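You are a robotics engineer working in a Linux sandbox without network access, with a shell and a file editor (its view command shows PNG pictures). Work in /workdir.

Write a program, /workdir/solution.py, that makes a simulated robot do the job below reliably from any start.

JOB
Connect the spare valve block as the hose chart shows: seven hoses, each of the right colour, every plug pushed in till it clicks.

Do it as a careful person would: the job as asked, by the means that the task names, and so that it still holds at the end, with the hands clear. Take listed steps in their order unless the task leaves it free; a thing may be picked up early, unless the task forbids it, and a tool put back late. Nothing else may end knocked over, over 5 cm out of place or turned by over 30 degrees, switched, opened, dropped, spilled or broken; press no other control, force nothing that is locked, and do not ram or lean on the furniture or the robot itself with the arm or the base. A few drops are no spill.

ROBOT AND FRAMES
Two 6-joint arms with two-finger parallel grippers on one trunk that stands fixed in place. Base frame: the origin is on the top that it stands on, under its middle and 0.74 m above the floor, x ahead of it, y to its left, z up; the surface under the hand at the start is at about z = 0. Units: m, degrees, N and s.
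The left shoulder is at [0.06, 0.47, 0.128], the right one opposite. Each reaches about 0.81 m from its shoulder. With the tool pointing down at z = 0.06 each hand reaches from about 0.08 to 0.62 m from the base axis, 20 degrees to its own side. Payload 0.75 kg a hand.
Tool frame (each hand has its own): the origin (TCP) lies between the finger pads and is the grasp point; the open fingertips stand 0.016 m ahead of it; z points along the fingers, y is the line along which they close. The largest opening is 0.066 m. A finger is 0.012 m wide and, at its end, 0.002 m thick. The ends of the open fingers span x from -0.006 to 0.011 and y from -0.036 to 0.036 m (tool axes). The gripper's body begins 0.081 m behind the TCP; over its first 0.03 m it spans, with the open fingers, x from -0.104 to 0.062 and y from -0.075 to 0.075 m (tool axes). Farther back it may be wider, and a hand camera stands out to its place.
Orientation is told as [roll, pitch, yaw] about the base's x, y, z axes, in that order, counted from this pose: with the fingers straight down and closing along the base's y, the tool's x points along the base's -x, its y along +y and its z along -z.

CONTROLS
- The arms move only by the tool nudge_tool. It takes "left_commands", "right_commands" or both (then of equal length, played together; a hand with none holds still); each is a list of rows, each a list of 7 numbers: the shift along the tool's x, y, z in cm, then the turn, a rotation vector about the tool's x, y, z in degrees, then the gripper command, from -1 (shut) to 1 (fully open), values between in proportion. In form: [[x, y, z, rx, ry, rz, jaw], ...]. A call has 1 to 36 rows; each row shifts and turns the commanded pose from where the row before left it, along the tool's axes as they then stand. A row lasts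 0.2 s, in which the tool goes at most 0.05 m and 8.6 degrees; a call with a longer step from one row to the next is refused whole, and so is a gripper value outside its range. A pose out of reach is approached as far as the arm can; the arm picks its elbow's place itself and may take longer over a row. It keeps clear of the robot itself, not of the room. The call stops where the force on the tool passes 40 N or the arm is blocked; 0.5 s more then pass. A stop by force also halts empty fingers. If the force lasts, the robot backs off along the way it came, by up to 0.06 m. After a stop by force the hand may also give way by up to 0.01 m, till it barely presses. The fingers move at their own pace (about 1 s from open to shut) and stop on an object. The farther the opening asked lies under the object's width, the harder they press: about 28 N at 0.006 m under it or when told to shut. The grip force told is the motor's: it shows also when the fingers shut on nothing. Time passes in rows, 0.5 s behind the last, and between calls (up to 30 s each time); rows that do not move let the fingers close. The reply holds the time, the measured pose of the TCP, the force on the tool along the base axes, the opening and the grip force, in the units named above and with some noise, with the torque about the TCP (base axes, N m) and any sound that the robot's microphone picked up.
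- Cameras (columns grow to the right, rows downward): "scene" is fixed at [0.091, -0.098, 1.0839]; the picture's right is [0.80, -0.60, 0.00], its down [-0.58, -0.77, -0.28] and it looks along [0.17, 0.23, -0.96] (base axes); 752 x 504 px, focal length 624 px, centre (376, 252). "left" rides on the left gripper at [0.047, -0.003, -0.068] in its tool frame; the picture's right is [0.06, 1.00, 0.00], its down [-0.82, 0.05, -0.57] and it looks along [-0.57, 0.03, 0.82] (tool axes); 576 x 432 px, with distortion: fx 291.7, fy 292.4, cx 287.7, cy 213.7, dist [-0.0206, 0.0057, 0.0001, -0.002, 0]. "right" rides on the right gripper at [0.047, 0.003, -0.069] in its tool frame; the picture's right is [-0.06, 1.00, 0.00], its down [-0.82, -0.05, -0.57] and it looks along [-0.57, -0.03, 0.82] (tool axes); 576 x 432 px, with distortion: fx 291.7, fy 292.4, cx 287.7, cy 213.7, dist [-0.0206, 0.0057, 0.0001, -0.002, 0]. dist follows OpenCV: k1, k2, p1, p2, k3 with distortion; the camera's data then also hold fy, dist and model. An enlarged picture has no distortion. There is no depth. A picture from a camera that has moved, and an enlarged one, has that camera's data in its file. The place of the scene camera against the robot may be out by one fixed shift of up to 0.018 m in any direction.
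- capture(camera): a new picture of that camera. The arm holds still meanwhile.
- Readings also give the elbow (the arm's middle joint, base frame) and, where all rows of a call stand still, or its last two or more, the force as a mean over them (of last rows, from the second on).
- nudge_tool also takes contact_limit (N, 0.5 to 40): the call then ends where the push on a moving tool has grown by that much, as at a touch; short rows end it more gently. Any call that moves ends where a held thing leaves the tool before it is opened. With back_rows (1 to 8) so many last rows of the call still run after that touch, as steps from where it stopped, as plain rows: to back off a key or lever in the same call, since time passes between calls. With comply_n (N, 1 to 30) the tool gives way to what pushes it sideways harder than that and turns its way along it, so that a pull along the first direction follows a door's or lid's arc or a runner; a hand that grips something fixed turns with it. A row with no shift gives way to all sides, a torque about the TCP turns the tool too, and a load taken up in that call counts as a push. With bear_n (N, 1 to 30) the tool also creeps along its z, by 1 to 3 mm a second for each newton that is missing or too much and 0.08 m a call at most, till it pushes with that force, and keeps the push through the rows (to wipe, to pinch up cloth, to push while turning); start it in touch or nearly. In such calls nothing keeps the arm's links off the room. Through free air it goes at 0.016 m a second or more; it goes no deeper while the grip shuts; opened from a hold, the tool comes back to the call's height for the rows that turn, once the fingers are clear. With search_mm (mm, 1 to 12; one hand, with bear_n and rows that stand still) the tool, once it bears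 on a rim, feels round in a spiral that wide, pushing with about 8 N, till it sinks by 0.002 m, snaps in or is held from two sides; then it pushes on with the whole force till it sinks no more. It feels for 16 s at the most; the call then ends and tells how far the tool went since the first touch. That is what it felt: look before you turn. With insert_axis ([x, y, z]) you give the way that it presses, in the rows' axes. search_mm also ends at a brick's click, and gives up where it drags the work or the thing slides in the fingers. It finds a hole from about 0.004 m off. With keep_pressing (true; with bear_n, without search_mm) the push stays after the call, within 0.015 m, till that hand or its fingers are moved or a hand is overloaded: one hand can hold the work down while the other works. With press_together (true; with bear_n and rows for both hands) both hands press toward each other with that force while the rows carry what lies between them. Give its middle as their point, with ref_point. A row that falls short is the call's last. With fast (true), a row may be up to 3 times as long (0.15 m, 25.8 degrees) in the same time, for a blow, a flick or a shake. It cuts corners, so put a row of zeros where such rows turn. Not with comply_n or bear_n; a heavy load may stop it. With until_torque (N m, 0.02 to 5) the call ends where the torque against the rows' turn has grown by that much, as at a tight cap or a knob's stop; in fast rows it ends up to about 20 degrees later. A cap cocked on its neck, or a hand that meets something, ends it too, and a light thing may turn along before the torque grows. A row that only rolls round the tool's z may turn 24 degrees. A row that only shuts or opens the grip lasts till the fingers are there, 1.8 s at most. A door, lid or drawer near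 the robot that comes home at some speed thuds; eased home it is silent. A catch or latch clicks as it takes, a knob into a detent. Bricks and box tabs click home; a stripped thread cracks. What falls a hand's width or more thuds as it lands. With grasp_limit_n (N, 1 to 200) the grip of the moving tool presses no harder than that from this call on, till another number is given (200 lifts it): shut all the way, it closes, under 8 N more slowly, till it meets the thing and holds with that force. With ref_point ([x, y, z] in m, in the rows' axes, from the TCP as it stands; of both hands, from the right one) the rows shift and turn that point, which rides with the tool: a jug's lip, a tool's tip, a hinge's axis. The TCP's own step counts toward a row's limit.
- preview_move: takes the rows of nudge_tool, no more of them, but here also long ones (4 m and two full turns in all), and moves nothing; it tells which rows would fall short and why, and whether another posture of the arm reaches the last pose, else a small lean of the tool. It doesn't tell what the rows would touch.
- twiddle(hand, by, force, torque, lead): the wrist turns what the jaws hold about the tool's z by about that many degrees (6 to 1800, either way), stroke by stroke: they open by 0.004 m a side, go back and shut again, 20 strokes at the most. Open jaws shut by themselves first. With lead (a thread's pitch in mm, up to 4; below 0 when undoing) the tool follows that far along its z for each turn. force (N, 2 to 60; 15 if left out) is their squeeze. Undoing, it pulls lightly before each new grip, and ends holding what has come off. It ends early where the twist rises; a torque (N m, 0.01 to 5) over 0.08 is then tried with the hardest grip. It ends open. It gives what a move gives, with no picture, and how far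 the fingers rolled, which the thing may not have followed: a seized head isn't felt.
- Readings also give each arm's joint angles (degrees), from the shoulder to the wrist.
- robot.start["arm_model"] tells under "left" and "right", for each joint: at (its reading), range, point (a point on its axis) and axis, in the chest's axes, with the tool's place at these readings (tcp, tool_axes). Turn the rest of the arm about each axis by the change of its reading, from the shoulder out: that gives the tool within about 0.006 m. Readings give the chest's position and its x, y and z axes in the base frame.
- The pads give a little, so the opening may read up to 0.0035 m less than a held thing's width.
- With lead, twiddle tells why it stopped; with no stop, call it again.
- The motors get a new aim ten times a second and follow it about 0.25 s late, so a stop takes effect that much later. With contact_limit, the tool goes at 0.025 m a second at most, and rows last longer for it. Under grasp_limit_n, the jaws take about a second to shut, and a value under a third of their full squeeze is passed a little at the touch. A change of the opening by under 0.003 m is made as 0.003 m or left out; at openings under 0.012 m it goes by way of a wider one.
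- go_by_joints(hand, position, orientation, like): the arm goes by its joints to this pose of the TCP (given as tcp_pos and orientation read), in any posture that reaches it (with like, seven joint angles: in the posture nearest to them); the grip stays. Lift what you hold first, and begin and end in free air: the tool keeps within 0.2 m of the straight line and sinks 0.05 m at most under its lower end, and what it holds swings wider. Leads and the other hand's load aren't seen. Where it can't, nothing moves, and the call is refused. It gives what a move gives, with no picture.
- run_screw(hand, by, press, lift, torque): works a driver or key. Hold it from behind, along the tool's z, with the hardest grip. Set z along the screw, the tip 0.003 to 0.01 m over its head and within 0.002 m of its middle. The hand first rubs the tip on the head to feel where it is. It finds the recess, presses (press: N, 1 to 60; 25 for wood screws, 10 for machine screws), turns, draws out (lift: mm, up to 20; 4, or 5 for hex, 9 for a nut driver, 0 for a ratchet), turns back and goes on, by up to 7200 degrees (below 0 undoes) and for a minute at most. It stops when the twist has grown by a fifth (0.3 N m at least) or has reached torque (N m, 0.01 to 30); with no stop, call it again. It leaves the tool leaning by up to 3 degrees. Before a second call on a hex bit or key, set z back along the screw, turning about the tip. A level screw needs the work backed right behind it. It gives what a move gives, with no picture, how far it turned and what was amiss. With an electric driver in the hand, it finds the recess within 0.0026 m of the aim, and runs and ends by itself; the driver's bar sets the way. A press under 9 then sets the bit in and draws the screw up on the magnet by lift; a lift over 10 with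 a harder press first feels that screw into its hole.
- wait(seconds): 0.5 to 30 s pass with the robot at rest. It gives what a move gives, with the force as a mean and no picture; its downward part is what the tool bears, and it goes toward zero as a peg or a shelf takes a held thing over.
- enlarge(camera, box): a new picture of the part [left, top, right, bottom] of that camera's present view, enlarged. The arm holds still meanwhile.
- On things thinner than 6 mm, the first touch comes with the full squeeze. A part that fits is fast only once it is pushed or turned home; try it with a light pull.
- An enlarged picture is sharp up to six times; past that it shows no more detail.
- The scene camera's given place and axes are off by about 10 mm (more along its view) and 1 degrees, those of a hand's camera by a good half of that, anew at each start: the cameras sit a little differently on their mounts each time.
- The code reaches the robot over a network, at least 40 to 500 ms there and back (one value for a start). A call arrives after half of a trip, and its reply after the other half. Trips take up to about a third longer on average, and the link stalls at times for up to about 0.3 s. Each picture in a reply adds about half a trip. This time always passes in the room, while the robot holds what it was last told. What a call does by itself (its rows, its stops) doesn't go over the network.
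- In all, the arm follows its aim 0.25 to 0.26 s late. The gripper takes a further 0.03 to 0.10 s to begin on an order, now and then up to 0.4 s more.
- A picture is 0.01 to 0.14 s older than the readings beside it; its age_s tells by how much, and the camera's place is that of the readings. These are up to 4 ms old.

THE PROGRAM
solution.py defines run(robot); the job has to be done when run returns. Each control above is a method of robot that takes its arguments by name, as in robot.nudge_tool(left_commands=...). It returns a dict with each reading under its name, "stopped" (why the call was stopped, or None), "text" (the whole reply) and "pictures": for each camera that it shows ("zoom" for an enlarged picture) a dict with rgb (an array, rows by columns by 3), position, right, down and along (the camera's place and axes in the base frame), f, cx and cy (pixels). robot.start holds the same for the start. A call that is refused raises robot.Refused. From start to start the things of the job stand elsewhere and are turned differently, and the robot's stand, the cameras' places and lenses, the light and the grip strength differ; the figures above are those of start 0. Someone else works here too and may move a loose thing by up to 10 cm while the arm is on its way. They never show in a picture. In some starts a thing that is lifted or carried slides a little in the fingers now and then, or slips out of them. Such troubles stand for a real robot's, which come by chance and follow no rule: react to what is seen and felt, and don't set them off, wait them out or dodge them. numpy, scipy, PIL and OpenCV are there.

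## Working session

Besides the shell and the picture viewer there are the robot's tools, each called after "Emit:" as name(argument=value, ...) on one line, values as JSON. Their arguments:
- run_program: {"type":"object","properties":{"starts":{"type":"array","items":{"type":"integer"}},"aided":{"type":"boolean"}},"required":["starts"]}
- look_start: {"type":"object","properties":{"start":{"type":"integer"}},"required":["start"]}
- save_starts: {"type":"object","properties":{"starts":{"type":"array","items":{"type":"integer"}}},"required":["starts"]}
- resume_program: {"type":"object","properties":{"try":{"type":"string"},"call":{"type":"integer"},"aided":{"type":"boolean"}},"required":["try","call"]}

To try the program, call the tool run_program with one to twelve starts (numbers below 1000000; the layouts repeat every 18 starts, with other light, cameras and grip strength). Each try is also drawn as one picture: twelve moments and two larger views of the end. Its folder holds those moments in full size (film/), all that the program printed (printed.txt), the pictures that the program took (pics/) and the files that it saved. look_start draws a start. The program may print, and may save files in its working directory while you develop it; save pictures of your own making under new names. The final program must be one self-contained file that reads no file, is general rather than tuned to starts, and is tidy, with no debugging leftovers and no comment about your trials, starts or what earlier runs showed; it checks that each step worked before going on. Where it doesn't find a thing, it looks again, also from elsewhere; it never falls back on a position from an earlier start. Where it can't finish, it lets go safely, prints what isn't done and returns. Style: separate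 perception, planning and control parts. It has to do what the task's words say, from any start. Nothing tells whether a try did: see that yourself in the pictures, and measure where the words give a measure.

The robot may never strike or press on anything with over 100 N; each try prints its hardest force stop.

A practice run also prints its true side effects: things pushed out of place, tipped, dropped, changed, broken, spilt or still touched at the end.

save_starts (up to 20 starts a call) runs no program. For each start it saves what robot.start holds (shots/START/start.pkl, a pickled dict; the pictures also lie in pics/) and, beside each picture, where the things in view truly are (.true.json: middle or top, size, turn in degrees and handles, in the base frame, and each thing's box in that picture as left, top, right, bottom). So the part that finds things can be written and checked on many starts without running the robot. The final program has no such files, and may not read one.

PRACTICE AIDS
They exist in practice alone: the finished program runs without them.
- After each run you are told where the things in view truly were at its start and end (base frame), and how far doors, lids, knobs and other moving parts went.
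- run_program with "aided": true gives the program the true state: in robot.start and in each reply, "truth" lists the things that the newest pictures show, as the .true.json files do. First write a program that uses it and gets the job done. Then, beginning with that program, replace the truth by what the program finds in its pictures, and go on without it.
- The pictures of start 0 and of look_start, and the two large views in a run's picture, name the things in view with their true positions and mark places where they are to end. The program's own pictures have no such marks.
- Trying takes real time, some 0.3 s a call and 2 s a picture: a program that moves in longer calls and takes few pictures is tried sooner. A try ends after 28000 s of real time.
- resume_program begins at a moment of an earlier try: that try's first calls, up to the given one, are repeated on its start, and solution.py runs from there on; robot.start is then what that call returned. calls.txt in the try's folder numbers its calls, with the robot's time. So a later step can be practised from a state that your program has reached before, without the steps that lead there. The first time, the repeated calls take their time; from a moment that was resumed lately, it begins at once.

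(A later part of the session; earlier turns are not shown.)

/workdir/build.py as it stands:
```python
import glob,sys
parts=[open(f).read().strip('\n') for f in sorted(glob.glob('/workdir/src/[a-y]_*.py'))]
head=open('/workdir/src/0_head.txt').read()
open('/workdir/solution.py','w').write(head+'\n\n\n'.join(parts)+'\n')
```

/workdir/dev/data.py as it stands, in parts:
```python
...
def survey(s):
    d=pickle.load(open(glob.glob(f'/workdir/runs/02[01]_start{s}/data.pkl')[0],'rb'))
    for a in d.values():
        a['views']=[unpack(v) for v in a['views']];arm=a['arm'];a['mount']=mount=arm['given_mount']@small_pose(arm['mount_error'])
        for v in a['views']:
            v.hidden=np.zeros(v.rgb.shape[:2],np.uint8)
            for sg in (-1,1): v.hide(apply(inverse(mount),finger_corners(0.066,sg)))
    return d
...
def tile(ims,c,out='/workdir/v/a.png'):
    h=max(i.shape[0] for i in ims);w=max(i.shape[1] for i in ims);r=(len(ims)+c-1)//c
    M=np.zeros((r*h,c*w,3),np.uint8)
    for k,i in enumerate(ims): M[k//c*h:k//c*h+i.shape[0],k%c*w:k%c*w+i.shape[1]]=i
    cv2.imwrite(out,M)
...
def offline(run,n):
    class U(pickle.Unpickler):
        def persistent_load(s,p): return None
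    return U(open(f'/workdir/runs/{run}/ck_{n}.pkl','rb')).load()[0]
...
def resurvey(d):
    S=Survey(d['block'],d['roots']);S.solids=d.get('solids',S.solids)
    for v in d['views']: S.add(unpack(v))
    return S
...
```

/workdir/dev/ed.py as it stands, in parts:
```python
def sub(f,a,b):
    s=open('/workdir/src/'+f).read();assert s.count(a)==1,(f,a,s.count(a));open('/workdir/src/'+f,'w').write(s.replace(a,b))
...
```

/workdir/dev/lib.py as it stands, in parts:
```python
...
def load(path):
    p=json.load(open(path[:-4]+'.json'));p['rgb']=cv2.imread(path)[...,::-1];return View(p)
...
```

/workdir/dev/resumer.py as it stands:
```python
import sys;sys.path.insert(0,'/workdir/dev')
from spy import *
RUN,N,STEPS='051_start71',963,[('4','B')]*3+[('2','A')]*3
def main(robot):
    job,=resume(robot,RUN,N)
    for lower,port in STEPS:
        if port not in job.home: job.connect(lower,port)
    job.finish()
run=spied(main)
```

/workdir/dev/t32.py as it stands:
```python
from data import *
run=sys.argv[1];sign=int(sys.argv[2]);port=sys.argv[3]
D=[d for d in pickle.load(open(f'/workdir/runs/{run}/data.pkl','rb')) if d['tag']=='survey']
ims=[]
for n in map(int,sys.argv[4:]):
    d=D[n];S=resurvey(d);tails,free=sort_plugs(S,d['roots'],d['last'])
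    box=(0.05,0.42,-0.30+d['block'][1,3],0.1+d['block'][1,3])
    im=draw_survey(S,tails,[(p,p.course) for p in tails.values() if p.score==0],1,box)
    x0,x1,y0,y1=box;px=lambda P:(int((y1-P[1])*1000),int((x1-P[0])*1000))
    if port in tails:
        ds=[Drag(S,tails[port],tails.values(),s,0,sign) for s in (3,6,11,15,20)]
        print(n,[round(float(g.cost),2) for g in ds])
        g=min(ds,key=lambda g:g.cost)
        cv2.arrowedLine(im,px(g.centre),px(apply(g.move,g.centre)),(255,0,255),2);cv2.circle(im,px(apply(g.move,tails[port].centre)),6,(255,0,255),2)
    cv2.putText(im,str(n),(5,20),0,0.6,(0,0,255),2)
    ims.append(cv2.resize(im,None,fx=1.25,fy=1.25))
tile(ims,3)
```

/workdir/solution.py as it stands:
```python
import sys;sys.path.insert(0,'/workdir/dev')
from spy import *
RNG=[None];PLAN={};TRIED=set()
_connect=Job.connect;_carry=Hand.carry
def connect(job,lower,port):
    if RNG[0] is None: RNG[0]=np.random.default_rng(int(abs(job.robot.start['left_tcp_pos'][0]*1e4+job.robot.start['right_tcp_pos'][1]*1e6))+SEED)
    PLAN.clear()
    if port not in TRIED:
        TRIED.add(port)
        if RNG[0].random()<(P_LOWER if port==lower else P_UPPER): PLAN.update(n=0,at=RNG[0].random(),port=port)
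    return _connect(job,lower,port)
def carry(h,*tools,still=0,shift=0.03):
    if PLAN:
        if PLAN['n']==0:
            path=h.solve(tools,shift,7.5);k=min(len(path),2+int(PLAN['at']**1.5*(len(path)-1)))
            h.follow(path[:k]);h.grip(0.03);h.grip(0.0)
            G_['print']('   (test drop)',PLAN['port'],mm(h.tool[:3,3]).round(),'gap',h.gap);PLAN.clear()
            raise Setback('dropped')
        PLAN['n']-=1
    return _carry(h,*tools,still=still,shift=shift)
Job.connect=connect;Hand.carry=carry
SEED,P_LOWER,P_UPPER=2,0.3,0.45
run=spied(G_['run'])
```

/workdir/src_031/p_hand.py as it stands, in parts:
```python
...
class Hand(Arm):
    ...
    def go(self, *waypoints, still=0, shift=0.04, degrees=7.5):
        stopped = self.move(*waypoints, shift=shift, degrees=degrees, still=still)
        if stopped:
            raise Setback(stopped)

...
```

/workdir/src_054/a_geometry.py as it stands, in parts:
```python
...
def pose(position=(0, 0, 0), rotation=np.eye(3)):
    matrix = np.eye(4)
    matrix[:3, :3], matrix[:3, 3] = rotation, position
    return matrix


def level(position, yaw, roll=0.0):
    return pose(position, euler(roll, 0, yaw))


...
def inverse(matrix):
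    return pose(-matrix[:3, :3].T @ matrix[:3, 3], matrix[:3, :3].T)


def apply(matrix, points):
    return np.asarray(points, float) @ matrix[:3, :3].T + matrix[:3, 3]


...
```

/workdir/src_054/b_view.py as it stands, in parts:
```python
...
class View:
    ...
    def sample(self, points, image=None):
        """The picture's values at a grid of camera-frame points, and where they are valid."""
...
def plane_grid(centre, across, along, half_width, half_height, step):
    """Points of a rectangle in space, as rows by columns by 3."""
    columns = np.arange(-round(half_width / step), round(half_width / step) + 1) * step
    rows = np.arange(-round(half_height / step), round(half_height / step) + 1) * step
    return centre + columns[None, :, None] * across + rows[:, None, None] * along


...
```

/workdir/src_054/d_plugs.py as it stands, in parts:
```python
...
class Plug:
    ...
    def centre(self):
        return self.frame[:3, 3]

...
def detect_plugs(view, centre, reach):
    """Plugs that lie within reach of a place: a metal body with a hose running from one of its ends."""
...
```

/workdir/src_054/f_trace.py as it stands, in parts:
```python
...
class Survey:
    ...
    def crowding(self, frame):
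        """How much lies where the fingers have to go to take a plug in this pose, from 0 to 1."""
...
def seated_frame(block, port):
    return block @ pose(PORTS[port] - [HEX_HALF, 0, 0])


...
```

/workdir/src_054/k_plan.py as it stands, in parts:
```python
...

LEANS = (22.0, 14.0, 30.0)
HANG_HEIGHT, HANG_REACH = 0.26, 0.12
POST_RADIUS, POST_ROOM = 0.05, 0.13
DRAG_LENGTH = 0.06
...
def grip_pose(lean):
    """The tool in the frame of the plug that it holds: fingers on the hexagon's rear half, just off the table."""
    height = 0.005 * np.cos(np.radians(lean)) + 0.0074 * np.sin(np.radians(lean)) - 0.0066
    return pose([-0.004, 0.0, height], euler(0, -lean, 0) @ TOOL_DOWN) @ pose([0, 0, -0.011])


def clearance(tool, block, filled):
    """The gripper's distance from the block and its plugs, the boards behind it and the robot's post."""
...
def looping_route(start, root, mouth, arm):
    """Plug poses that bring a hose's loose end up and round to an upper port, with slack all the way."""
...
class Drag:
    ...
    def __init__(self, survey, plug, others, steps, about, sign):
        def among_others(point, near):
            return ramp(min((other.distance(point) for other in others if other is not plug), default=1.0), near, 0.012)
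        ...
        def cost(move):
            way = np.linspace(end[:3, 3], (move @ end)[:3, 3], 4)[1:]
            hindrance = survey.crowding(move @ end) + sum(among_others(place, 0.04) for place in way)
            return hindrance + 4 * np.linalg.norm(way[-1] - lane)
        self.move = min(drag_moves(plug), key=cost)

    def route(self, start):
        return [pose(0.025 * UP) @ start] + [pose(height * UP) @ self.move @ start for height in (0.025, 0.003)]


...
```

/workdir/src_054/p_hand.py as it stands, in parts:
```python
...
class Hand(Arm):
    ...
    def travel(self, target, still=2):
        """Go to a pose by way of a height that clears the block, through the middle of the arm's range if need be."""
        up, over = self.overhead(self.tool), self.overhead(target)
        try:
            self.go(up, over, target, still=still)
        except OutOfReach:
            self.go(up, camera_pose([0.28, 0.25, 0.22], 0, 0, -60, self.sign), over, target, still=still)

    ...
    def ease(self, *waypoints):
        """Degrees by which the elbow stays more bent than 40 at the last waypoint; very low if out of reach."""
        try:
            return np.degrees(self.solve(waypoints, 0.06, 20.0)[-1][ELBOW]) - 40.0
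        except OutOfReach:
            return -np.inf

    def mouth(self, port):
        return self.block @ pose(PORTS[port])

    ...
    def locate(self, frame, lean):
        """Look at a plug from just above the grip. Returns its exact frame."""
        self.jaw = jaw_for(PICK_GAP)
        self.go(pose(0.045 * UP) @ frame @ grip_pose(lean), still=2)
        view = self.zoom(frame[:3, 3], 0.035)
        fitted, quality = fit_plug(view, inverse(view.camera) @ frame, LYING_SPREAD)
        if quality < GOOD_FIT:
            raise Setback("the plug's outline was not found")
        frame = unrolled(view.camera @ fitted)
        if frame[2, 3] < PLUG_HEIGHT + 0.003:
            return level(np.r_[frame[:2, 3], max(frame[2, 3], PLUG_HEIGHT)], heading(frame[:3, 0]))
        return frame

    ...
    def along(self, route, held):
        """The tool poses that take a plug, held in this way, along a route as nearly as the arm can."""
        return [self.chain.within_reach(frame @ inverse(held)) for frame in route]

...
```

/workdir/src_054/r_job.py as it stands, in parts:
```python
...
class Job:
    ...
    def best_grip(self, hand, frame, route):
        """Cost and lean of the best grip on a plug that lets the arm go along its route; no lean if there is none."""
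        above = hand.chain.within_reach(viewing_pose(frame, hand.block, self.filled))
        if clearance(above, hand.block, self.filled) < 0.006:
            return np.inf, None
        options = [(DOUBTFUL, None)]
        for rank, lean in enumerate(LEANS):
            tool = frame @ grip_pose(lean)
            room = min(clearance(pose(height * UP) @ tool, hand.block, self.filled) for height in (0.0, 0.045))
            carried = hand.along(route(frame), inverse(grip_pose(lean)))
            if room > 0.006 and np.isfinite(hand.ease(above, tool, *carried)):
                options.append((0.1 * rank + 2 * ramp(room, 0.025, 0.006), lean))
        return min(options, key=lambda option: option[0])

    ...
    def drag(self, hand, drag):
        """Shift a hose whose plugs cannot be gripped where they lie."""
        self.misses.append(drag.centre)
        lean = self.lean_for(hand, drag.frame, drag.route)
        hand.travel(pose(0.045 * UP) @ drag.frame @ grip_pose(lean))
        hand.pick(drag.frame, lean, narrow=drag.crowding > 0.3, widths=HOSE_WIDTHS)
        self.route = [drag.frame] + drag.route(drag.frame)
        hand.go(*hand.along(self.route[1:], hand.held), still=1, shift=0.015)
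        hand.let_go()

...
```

View /workdir/v/a.png

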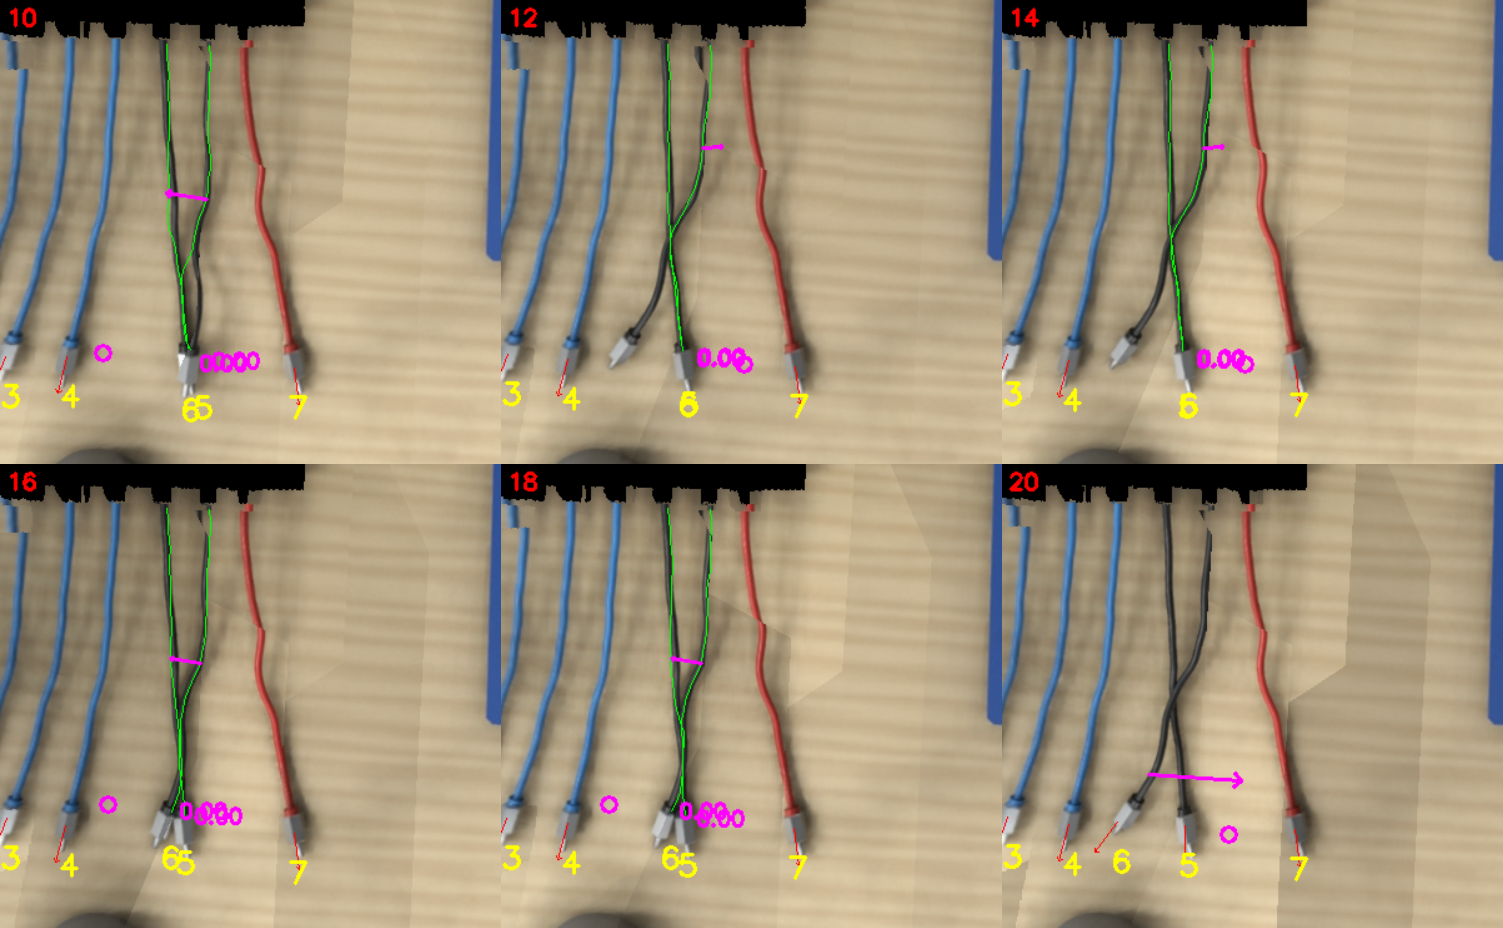

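```bash
cd /workdir; python - <<'E'
import sys;sys.path.insert(0,'dev')
from ed import *
sub('k_plan.py','''            way = np.linspace(end[:3, 3], (move @ end)[:3, 3], 4)[1:]
            hindrance = survey.crowding(move @ end) + sum(among_others(place, 0.04) for place in way)
            return hindrance + 4 * np.linalg.norm(way[-1] - lane)
''','''            place = (move @ end)[:3, 3]
            crossing = max(among_others(point, 0.03) for point in apply(move, course[::2]))
            hindrance = survey.crowding(move @ end) + among_others(place, 0.04) + 1.5 * crossing
            return hindrance + 4 * np.linalg.norm(place - lane)
''')
E
cd dev; python t32.py 055_start84 -1 6 10 12 14 16 18 20; cp ../v/a.png ../v/b.png; cat > t33.py <<'E'
from data import *
D=[d for d in pickle.load(open(f'/workdir/runs/055_start84/data.pkl','rb')) if d['tag']=='survey']
d=D[12];S=resurvey(d);ims=[];ims2=[]
P=np.array([0.14,-0.045,0.007])
for v in S.views:
    print([((p.centre[:2]*1000).round().tolist(),round(p.yaw),p.colour,round(p.score,2)) for p in detect_plugs(v,P,0.07)])
    g=plane_grid(P,np.array([0,-1.,0]),np.array([-1.,0,0]),0.06,0.06,0.0004)
    im,ok=v.sample(apply(inverse(v.camera),g));m,_=v.sample(apply(inverse(v.camera),g),v.materials)
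    ims.append(bgr(im*ok[...,None]));ims2.append(bgr(np.dstack([m[...,1],m[...,3],m[...,0]])*255*ok[...,None]))
tile(ims+ims2,len(ims))
E
python t33.py
```

```text
10 [6.72, 6.84, 5.31, 4.2, 4.4]
12 [6.72, 6.84, 7.04, 5.11, 4.4]
14 [6.72, 6.85, 7.04, 4.68, 4.4]
16 [6.72, 6.84, 7.53, 4.2, 4.4]
18 [6.72, 6.84, 7.5, 4.2, 4.4]
20 [3.72, 6.13, 7.04, 5.17, 4.4]
[([128.0, -77.0], -173, 'black', 0.88), ([134.0, 17.0], 165, 'blue', 0.71), ([138.0, -25.0], 142, 'black', 0.55)]
[([128.0, -77.0], -173, 'black', 0.85), ([130.0, 19.0], 165, 'blue', 0.66), ([136.0, -21.0], 142, 'black', 0.6)]
[([130.0, -73.0], 180, 'black', 0.86), ([136.0, -19.0], 142, 'black', 0.59)]
[([132.0, -73.0], 180, 'black', 0.79), ([136.0, 17.0], 165, 'blue', 0.74)]
[([126.0, -77.0], -173, 'black', 0.89)]
```

View /workdir/v/a.png

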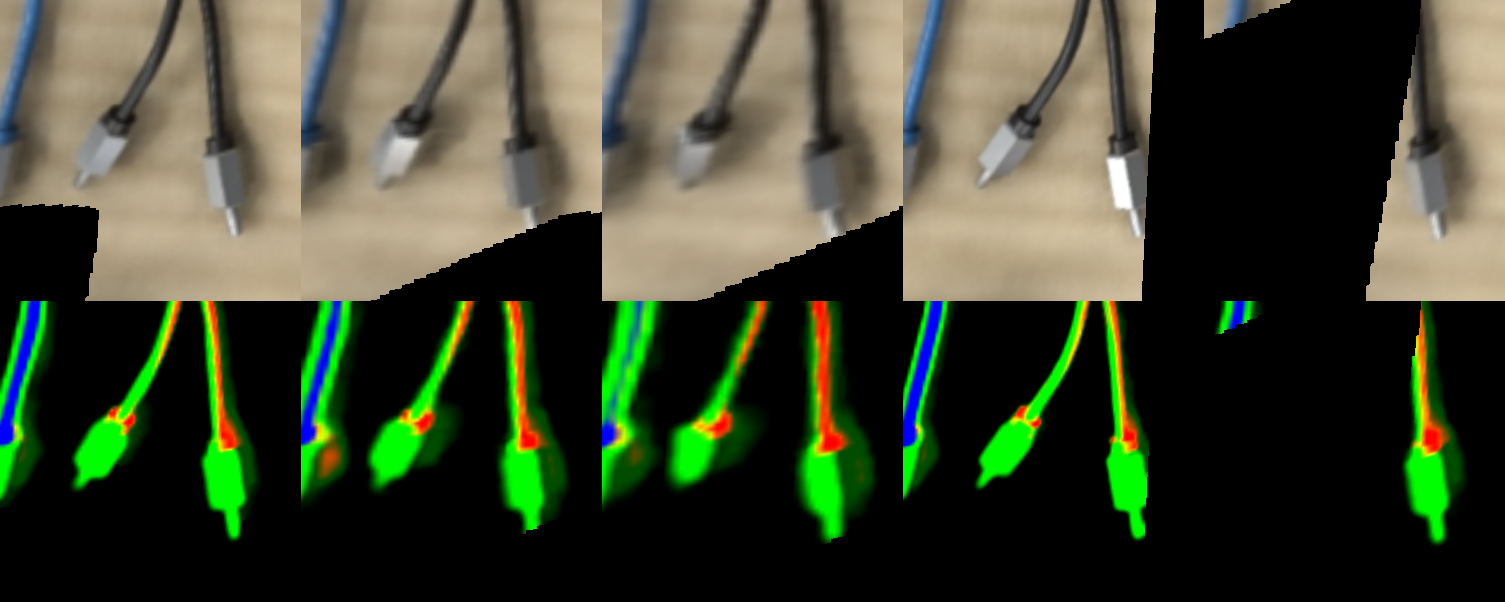

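View /workdir/v/b.png

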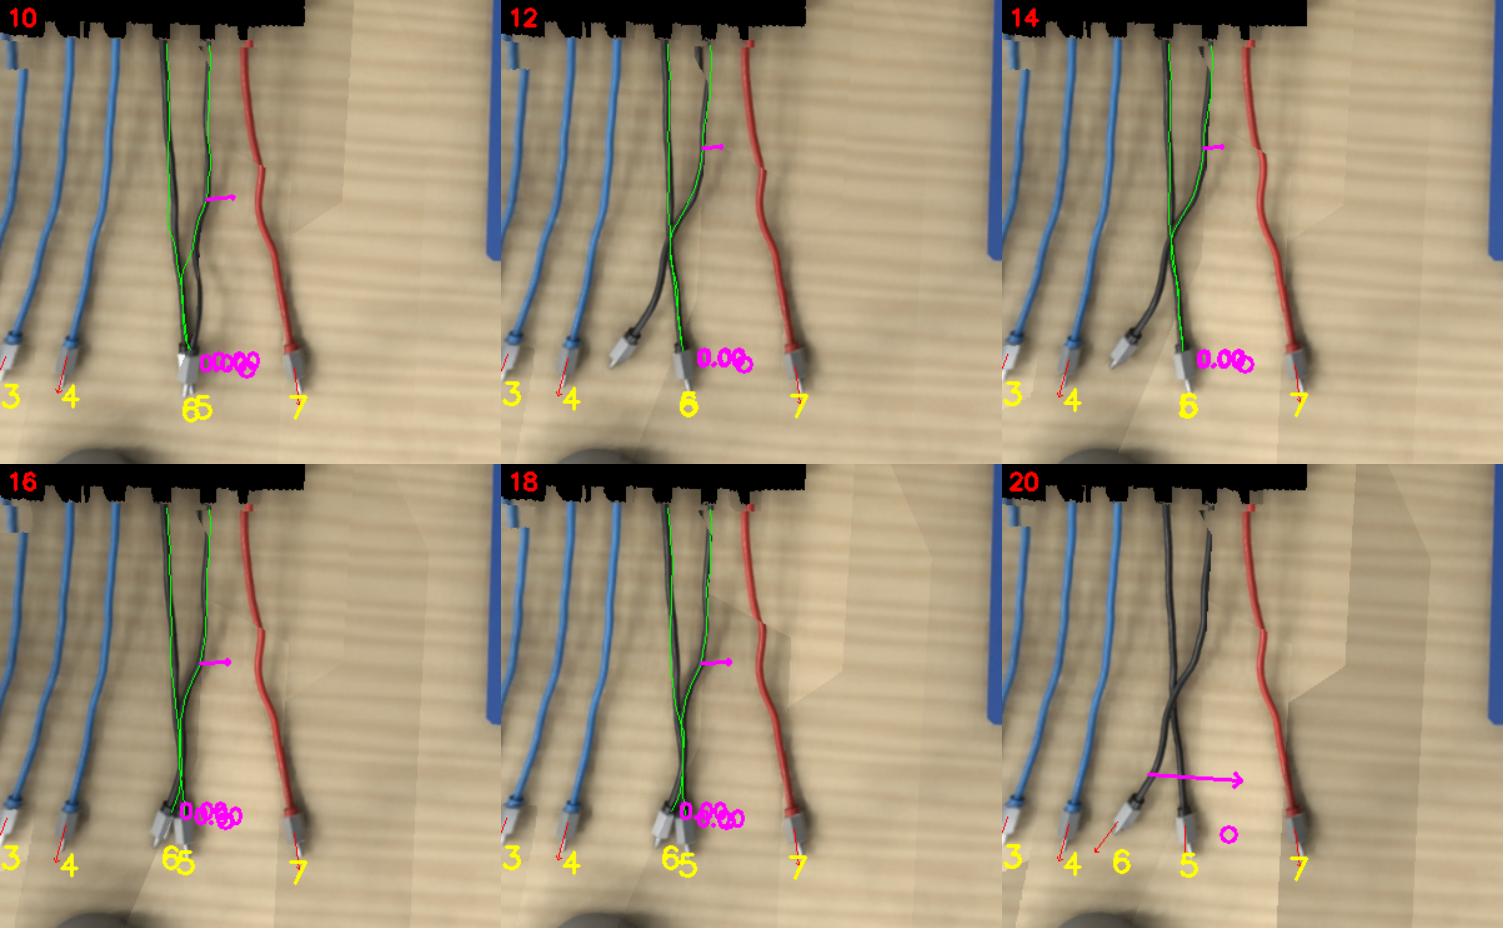

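```bash
cd /workdir; python - <<'E'
import sys;sys.path.insert(0,'dev')
from ed import *
sub('k_plan.py','''LEANS = (22.0, 14.0, 30.0)
''','''LEANS = (22.0, 14.0, 30.0)
HOVER = pose(0.045 * UP)
''')
sub('r_job.py','''            room = min(clearance(pose(height * UP) @ tool, hand.block, self.filled) for height in (0.0, 0.045))
            carried = hand.along(route(frame), inverse(grip_pose(lean)))
            if room > 0.006 and np.isfinite(hand.ease(above, tool, *carried)):''','''            room = min(clearance(place, hand.block, self.filled) for place in (HOVER @ tool, tool))
            carried = hand.along(route(frame), inverse(grip_pose(lean)))
            if room > 0.006 and np.isfinite(hand.ease(above, HOVER @ tool, tool, *carried)):''')
sub('r_job.py','hand.travel(pose(0.045 * UP) @ drag.frame','hand.travel(HOVER @ drag.frame')
sub('p_hand.py','self.go(pose(0.045 * UP) @ frame','self.go(HOVER @ frame')
E
cd dev; cat > t34.py <<'E'
from data import *
job=offline('055_start82',939);hand=job.hands[0]
for c in ([0.1425,-0.1366],[0.1404,-0.1381],[0.1369,-0.139]):
    f=level([*c,0.007],-158);root,mouth=seated_frame(hand.block,'4'),hand.mouth('B')
    print(job.best_grip(hand,f,lambda fr:looping_route(fr,root,mouth,hand)))
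E
python t34.py; cd ..;  sed -i "s/^RUN,N,STEPS=.*/RUN,N,STEPS='055_start84',497,[('6','E')]*5+[('7','F')]*3+[('5','G')]*3/" dev/resumer.py; cp dev/resumer.py solution.py
```

```text
(np.float64(0.2), 30.0)
(np.float64(0.2), 30.0)
(np.float64(0.2), 30.0)
```

Emit:
resume_program(try="055_start84", call=497)

```text
start 84: the program ran to its end; ended at 883 s after 191 calls; force stops 8, the hardest at 40 N; side effects: none; picture: runs/056_start84/film.png
truly, at the start (base frame, m): blue air hose middle [0.32, 0.312, 0.004]; hose plug middle [0.193, 0.25, 0.007], turned -64.0 degrees; hose plug middle [0.447, 0.373, 0.007], turned -64.0 degrees; blue air hose middle [0.471, 0.266, 0.004]; hose plug middle [0.33, 0.265, 0.007], turned -90.0 degrees; hose plug middle [0.612, 0.266, 0.007], turned -90.0 degrees; blue air hose middle [0.426, 0.213, 0.004]; hose plug middle [0.285, 0.213, 0.007], turned -90.0 degrees; hose plug middle [0.567, 0.213, 0.007], turned -90.0 degrees; blue air hose middle [0.366, 0.182, 0.004]; hose plug middle [0.227, 0.206, 0.007], turned -100.0 degrees; hose plug middle [0.505, 0.158, 0.007], turned -100.0 degrees; black air hose middle [0.351, -0.178, 0.006]; hose plug middle [0.226, -0.114, 0.007], turned -119.0 degrees; hose plug middle [0.477, -0.243, 0.007], turned -115.0 degrees; black air hose middle [0.396, -0.182, 0.004]
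truly, at the end (base frame, m): blue air hose middle [0.262, 0.11, 0.017]; hose plug middle [0.399, 0.087, 0.034], turned 89.0 degrees; hose plug middle [0.128, 0.152, 0.007], turned 69.0 degrees; blue air hose middle [0.261, 0.073, 0.016]; hose plug middle [0.399, 0.053, 0.034], turned 89.0 degrees; hose plug middle [0.126, 0.109, 0.007], turned 73.0 degrees; blue air hose middle [0.26, 0.037, 0.018]; hose plug middle [0.398, 0.019, 0.034], turned 90.0 degrees; hose plug middle [0.125, 0.072, 0.007], turned 72.0 degrees; blue air hose middle [0.259, -0.001, 0.018]; hose plug middle [0.398, -0.015, 0.034], turned 89.0 degrees; hose plug middle [0.122, 0.025, 0.007], turned 78.0 degrees; black air hose middle [0.356, -0.093, 0.067]; hose plug middle [0.399, -0.049, 0.034], turned 90.0 degrees; hose plug middle [0.454, -0.117, 0.1], turned -93.0 degrees; black air hose middle [0.356, -0.053, 0.067]
Not done: no plug is home in port A, B, C, D.
```

```bash
cd /workdir; grep "==\|!!\|DRAG\|tails" runs/056_start84/detail.txt | cut -c1-200; cp -r src src_056; python build.py; awk 'length>120{print FILENAME": "FNR": "length}' solution.py; wc -l solution.py; python -m pyflakes solution.py 2>&1 | head; python - <<'E'
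import ast,re
s=open('/workdir/solution.py').read();t=ast.parse(s)
names=[n.name for n in ast.walk(t) if isinstance(n,(ast.FunctionDef,ast.ClassDef))]
for n in t.body:
    if isinstance(n,ast.Assign):
        names+=[x.id for tg in n.targets for x in ast.walk(tg) if isinstance(x,ast.Name)]
print('unused:',[n for n in set(names) if len(re.findall(r'\b'+n+r'\b',s))<2])
print([l for l in s.split('\n') if re.search(r'open\(|pickle|truth|trial|start \d|debug',l)])
E
grep -n "#" solution.py | grep -v "# ---" | cut -c1-150
```

```text
  tails {'5': (129, -81, 180), '2': (137, 103, 158), '3': (135, 67, 158), '1': (143, 143, 158), '4': (135, 17, 165), '7': (129, -163, -173), '6': (125, -82, -173)} missing [] free 0
  tails {'6': (125, -77, 172), '1': (141, 143, 158), '4': (131, 19, 165), '2': (137, 103, 158), '3': (135, 67, 158), '7': (125, -165, -173), '5': (126, -88, -155)} missing [] free 0
  chose DRAG [260.6 -94.1   6. ] [  1.7 -22.5   0. ]
  tails {'2': (138, 101, 158), '1': (140, 143, 158), '3': (134, 67, 158), '5': (129, -78, 180), '4': (132, 17, 165), '7': (127, -164, -173), '6': (132, -109, 180)} missing [] free 0
== E home call 576 t 744.4
  tails {'2': (137, 103, 158), '3': (135, 67, 158), '1': (139, 145, 158), '5': (131, -77, 180), '4': (131, 19, 165), '7': (129, -163, -173)} missing [] free 0
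== F home call 631 t 811.5
  tails {'2': (139, 102, 158), '1': (141, 144, 158), '5': (130, -77, 180), '3': (135, 68, 158), '4': (133, 18, 165)} missing [] free 0
== G home call 687 t 879.5
!! Not done: no plug is home in port A, B, C, D.
1832 solution.py
python3.13: No module named pyflakes
unused: []
[]
16:# Geometry
93:# Perception: pictures
193:# Perception: the valve block
194:# Its frame: origin in the mouth of port 4, x into the ports, y to the left, z up.
336:# Perception: plugs and hoses on the table
337:# A plug's frame: origin in the middle of its hexagon, x toward the tip of its stem.
456:# Perception: a plug's exact pose, from its edges in a close picture
465:OUTLINE_SCALE = 0.986  # blurred edges show a plug slightly smaller, and so farther off, than it is
628:# Perception: following hoses across several pictures
800:# Perception: the hose chart
801:# Its measures are in letter spacings: the letters stand in a level row, the numbers in a row below them.
880:# Planning
888:DOUBTFUL, LAST_RESORT = 2.4, 3.6  # costs of a choice
1007:# Control: one arm
1293:    SPREAD = np.r_[1e-4, np.radians([0.7, 1.0, 2.5, 2.5, 2.5]),  # joint offsets
1294:                   [0.007] * 3, np.radians([0.7] * 3),           # the mount's shift and turn
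1295:                   0.1, 0.1, 0.001, 0.3]                         # the block's shift and heading
1327:# Control: what one hand does with a plug
1337:# Tool position, roll, pitch and yaw for the left hand: in the base frame for the search, else in the block's.
1608:# The job
1611:# Places to survey the table from, in groups; a later group is used only if the earlier ones leave no good choice.
```

```bash
cd /workdir; cp solution.py final_057.py; md5sum solution.py
```

```text
8baee33188296e99eea007398eeb1277  solution.py
```

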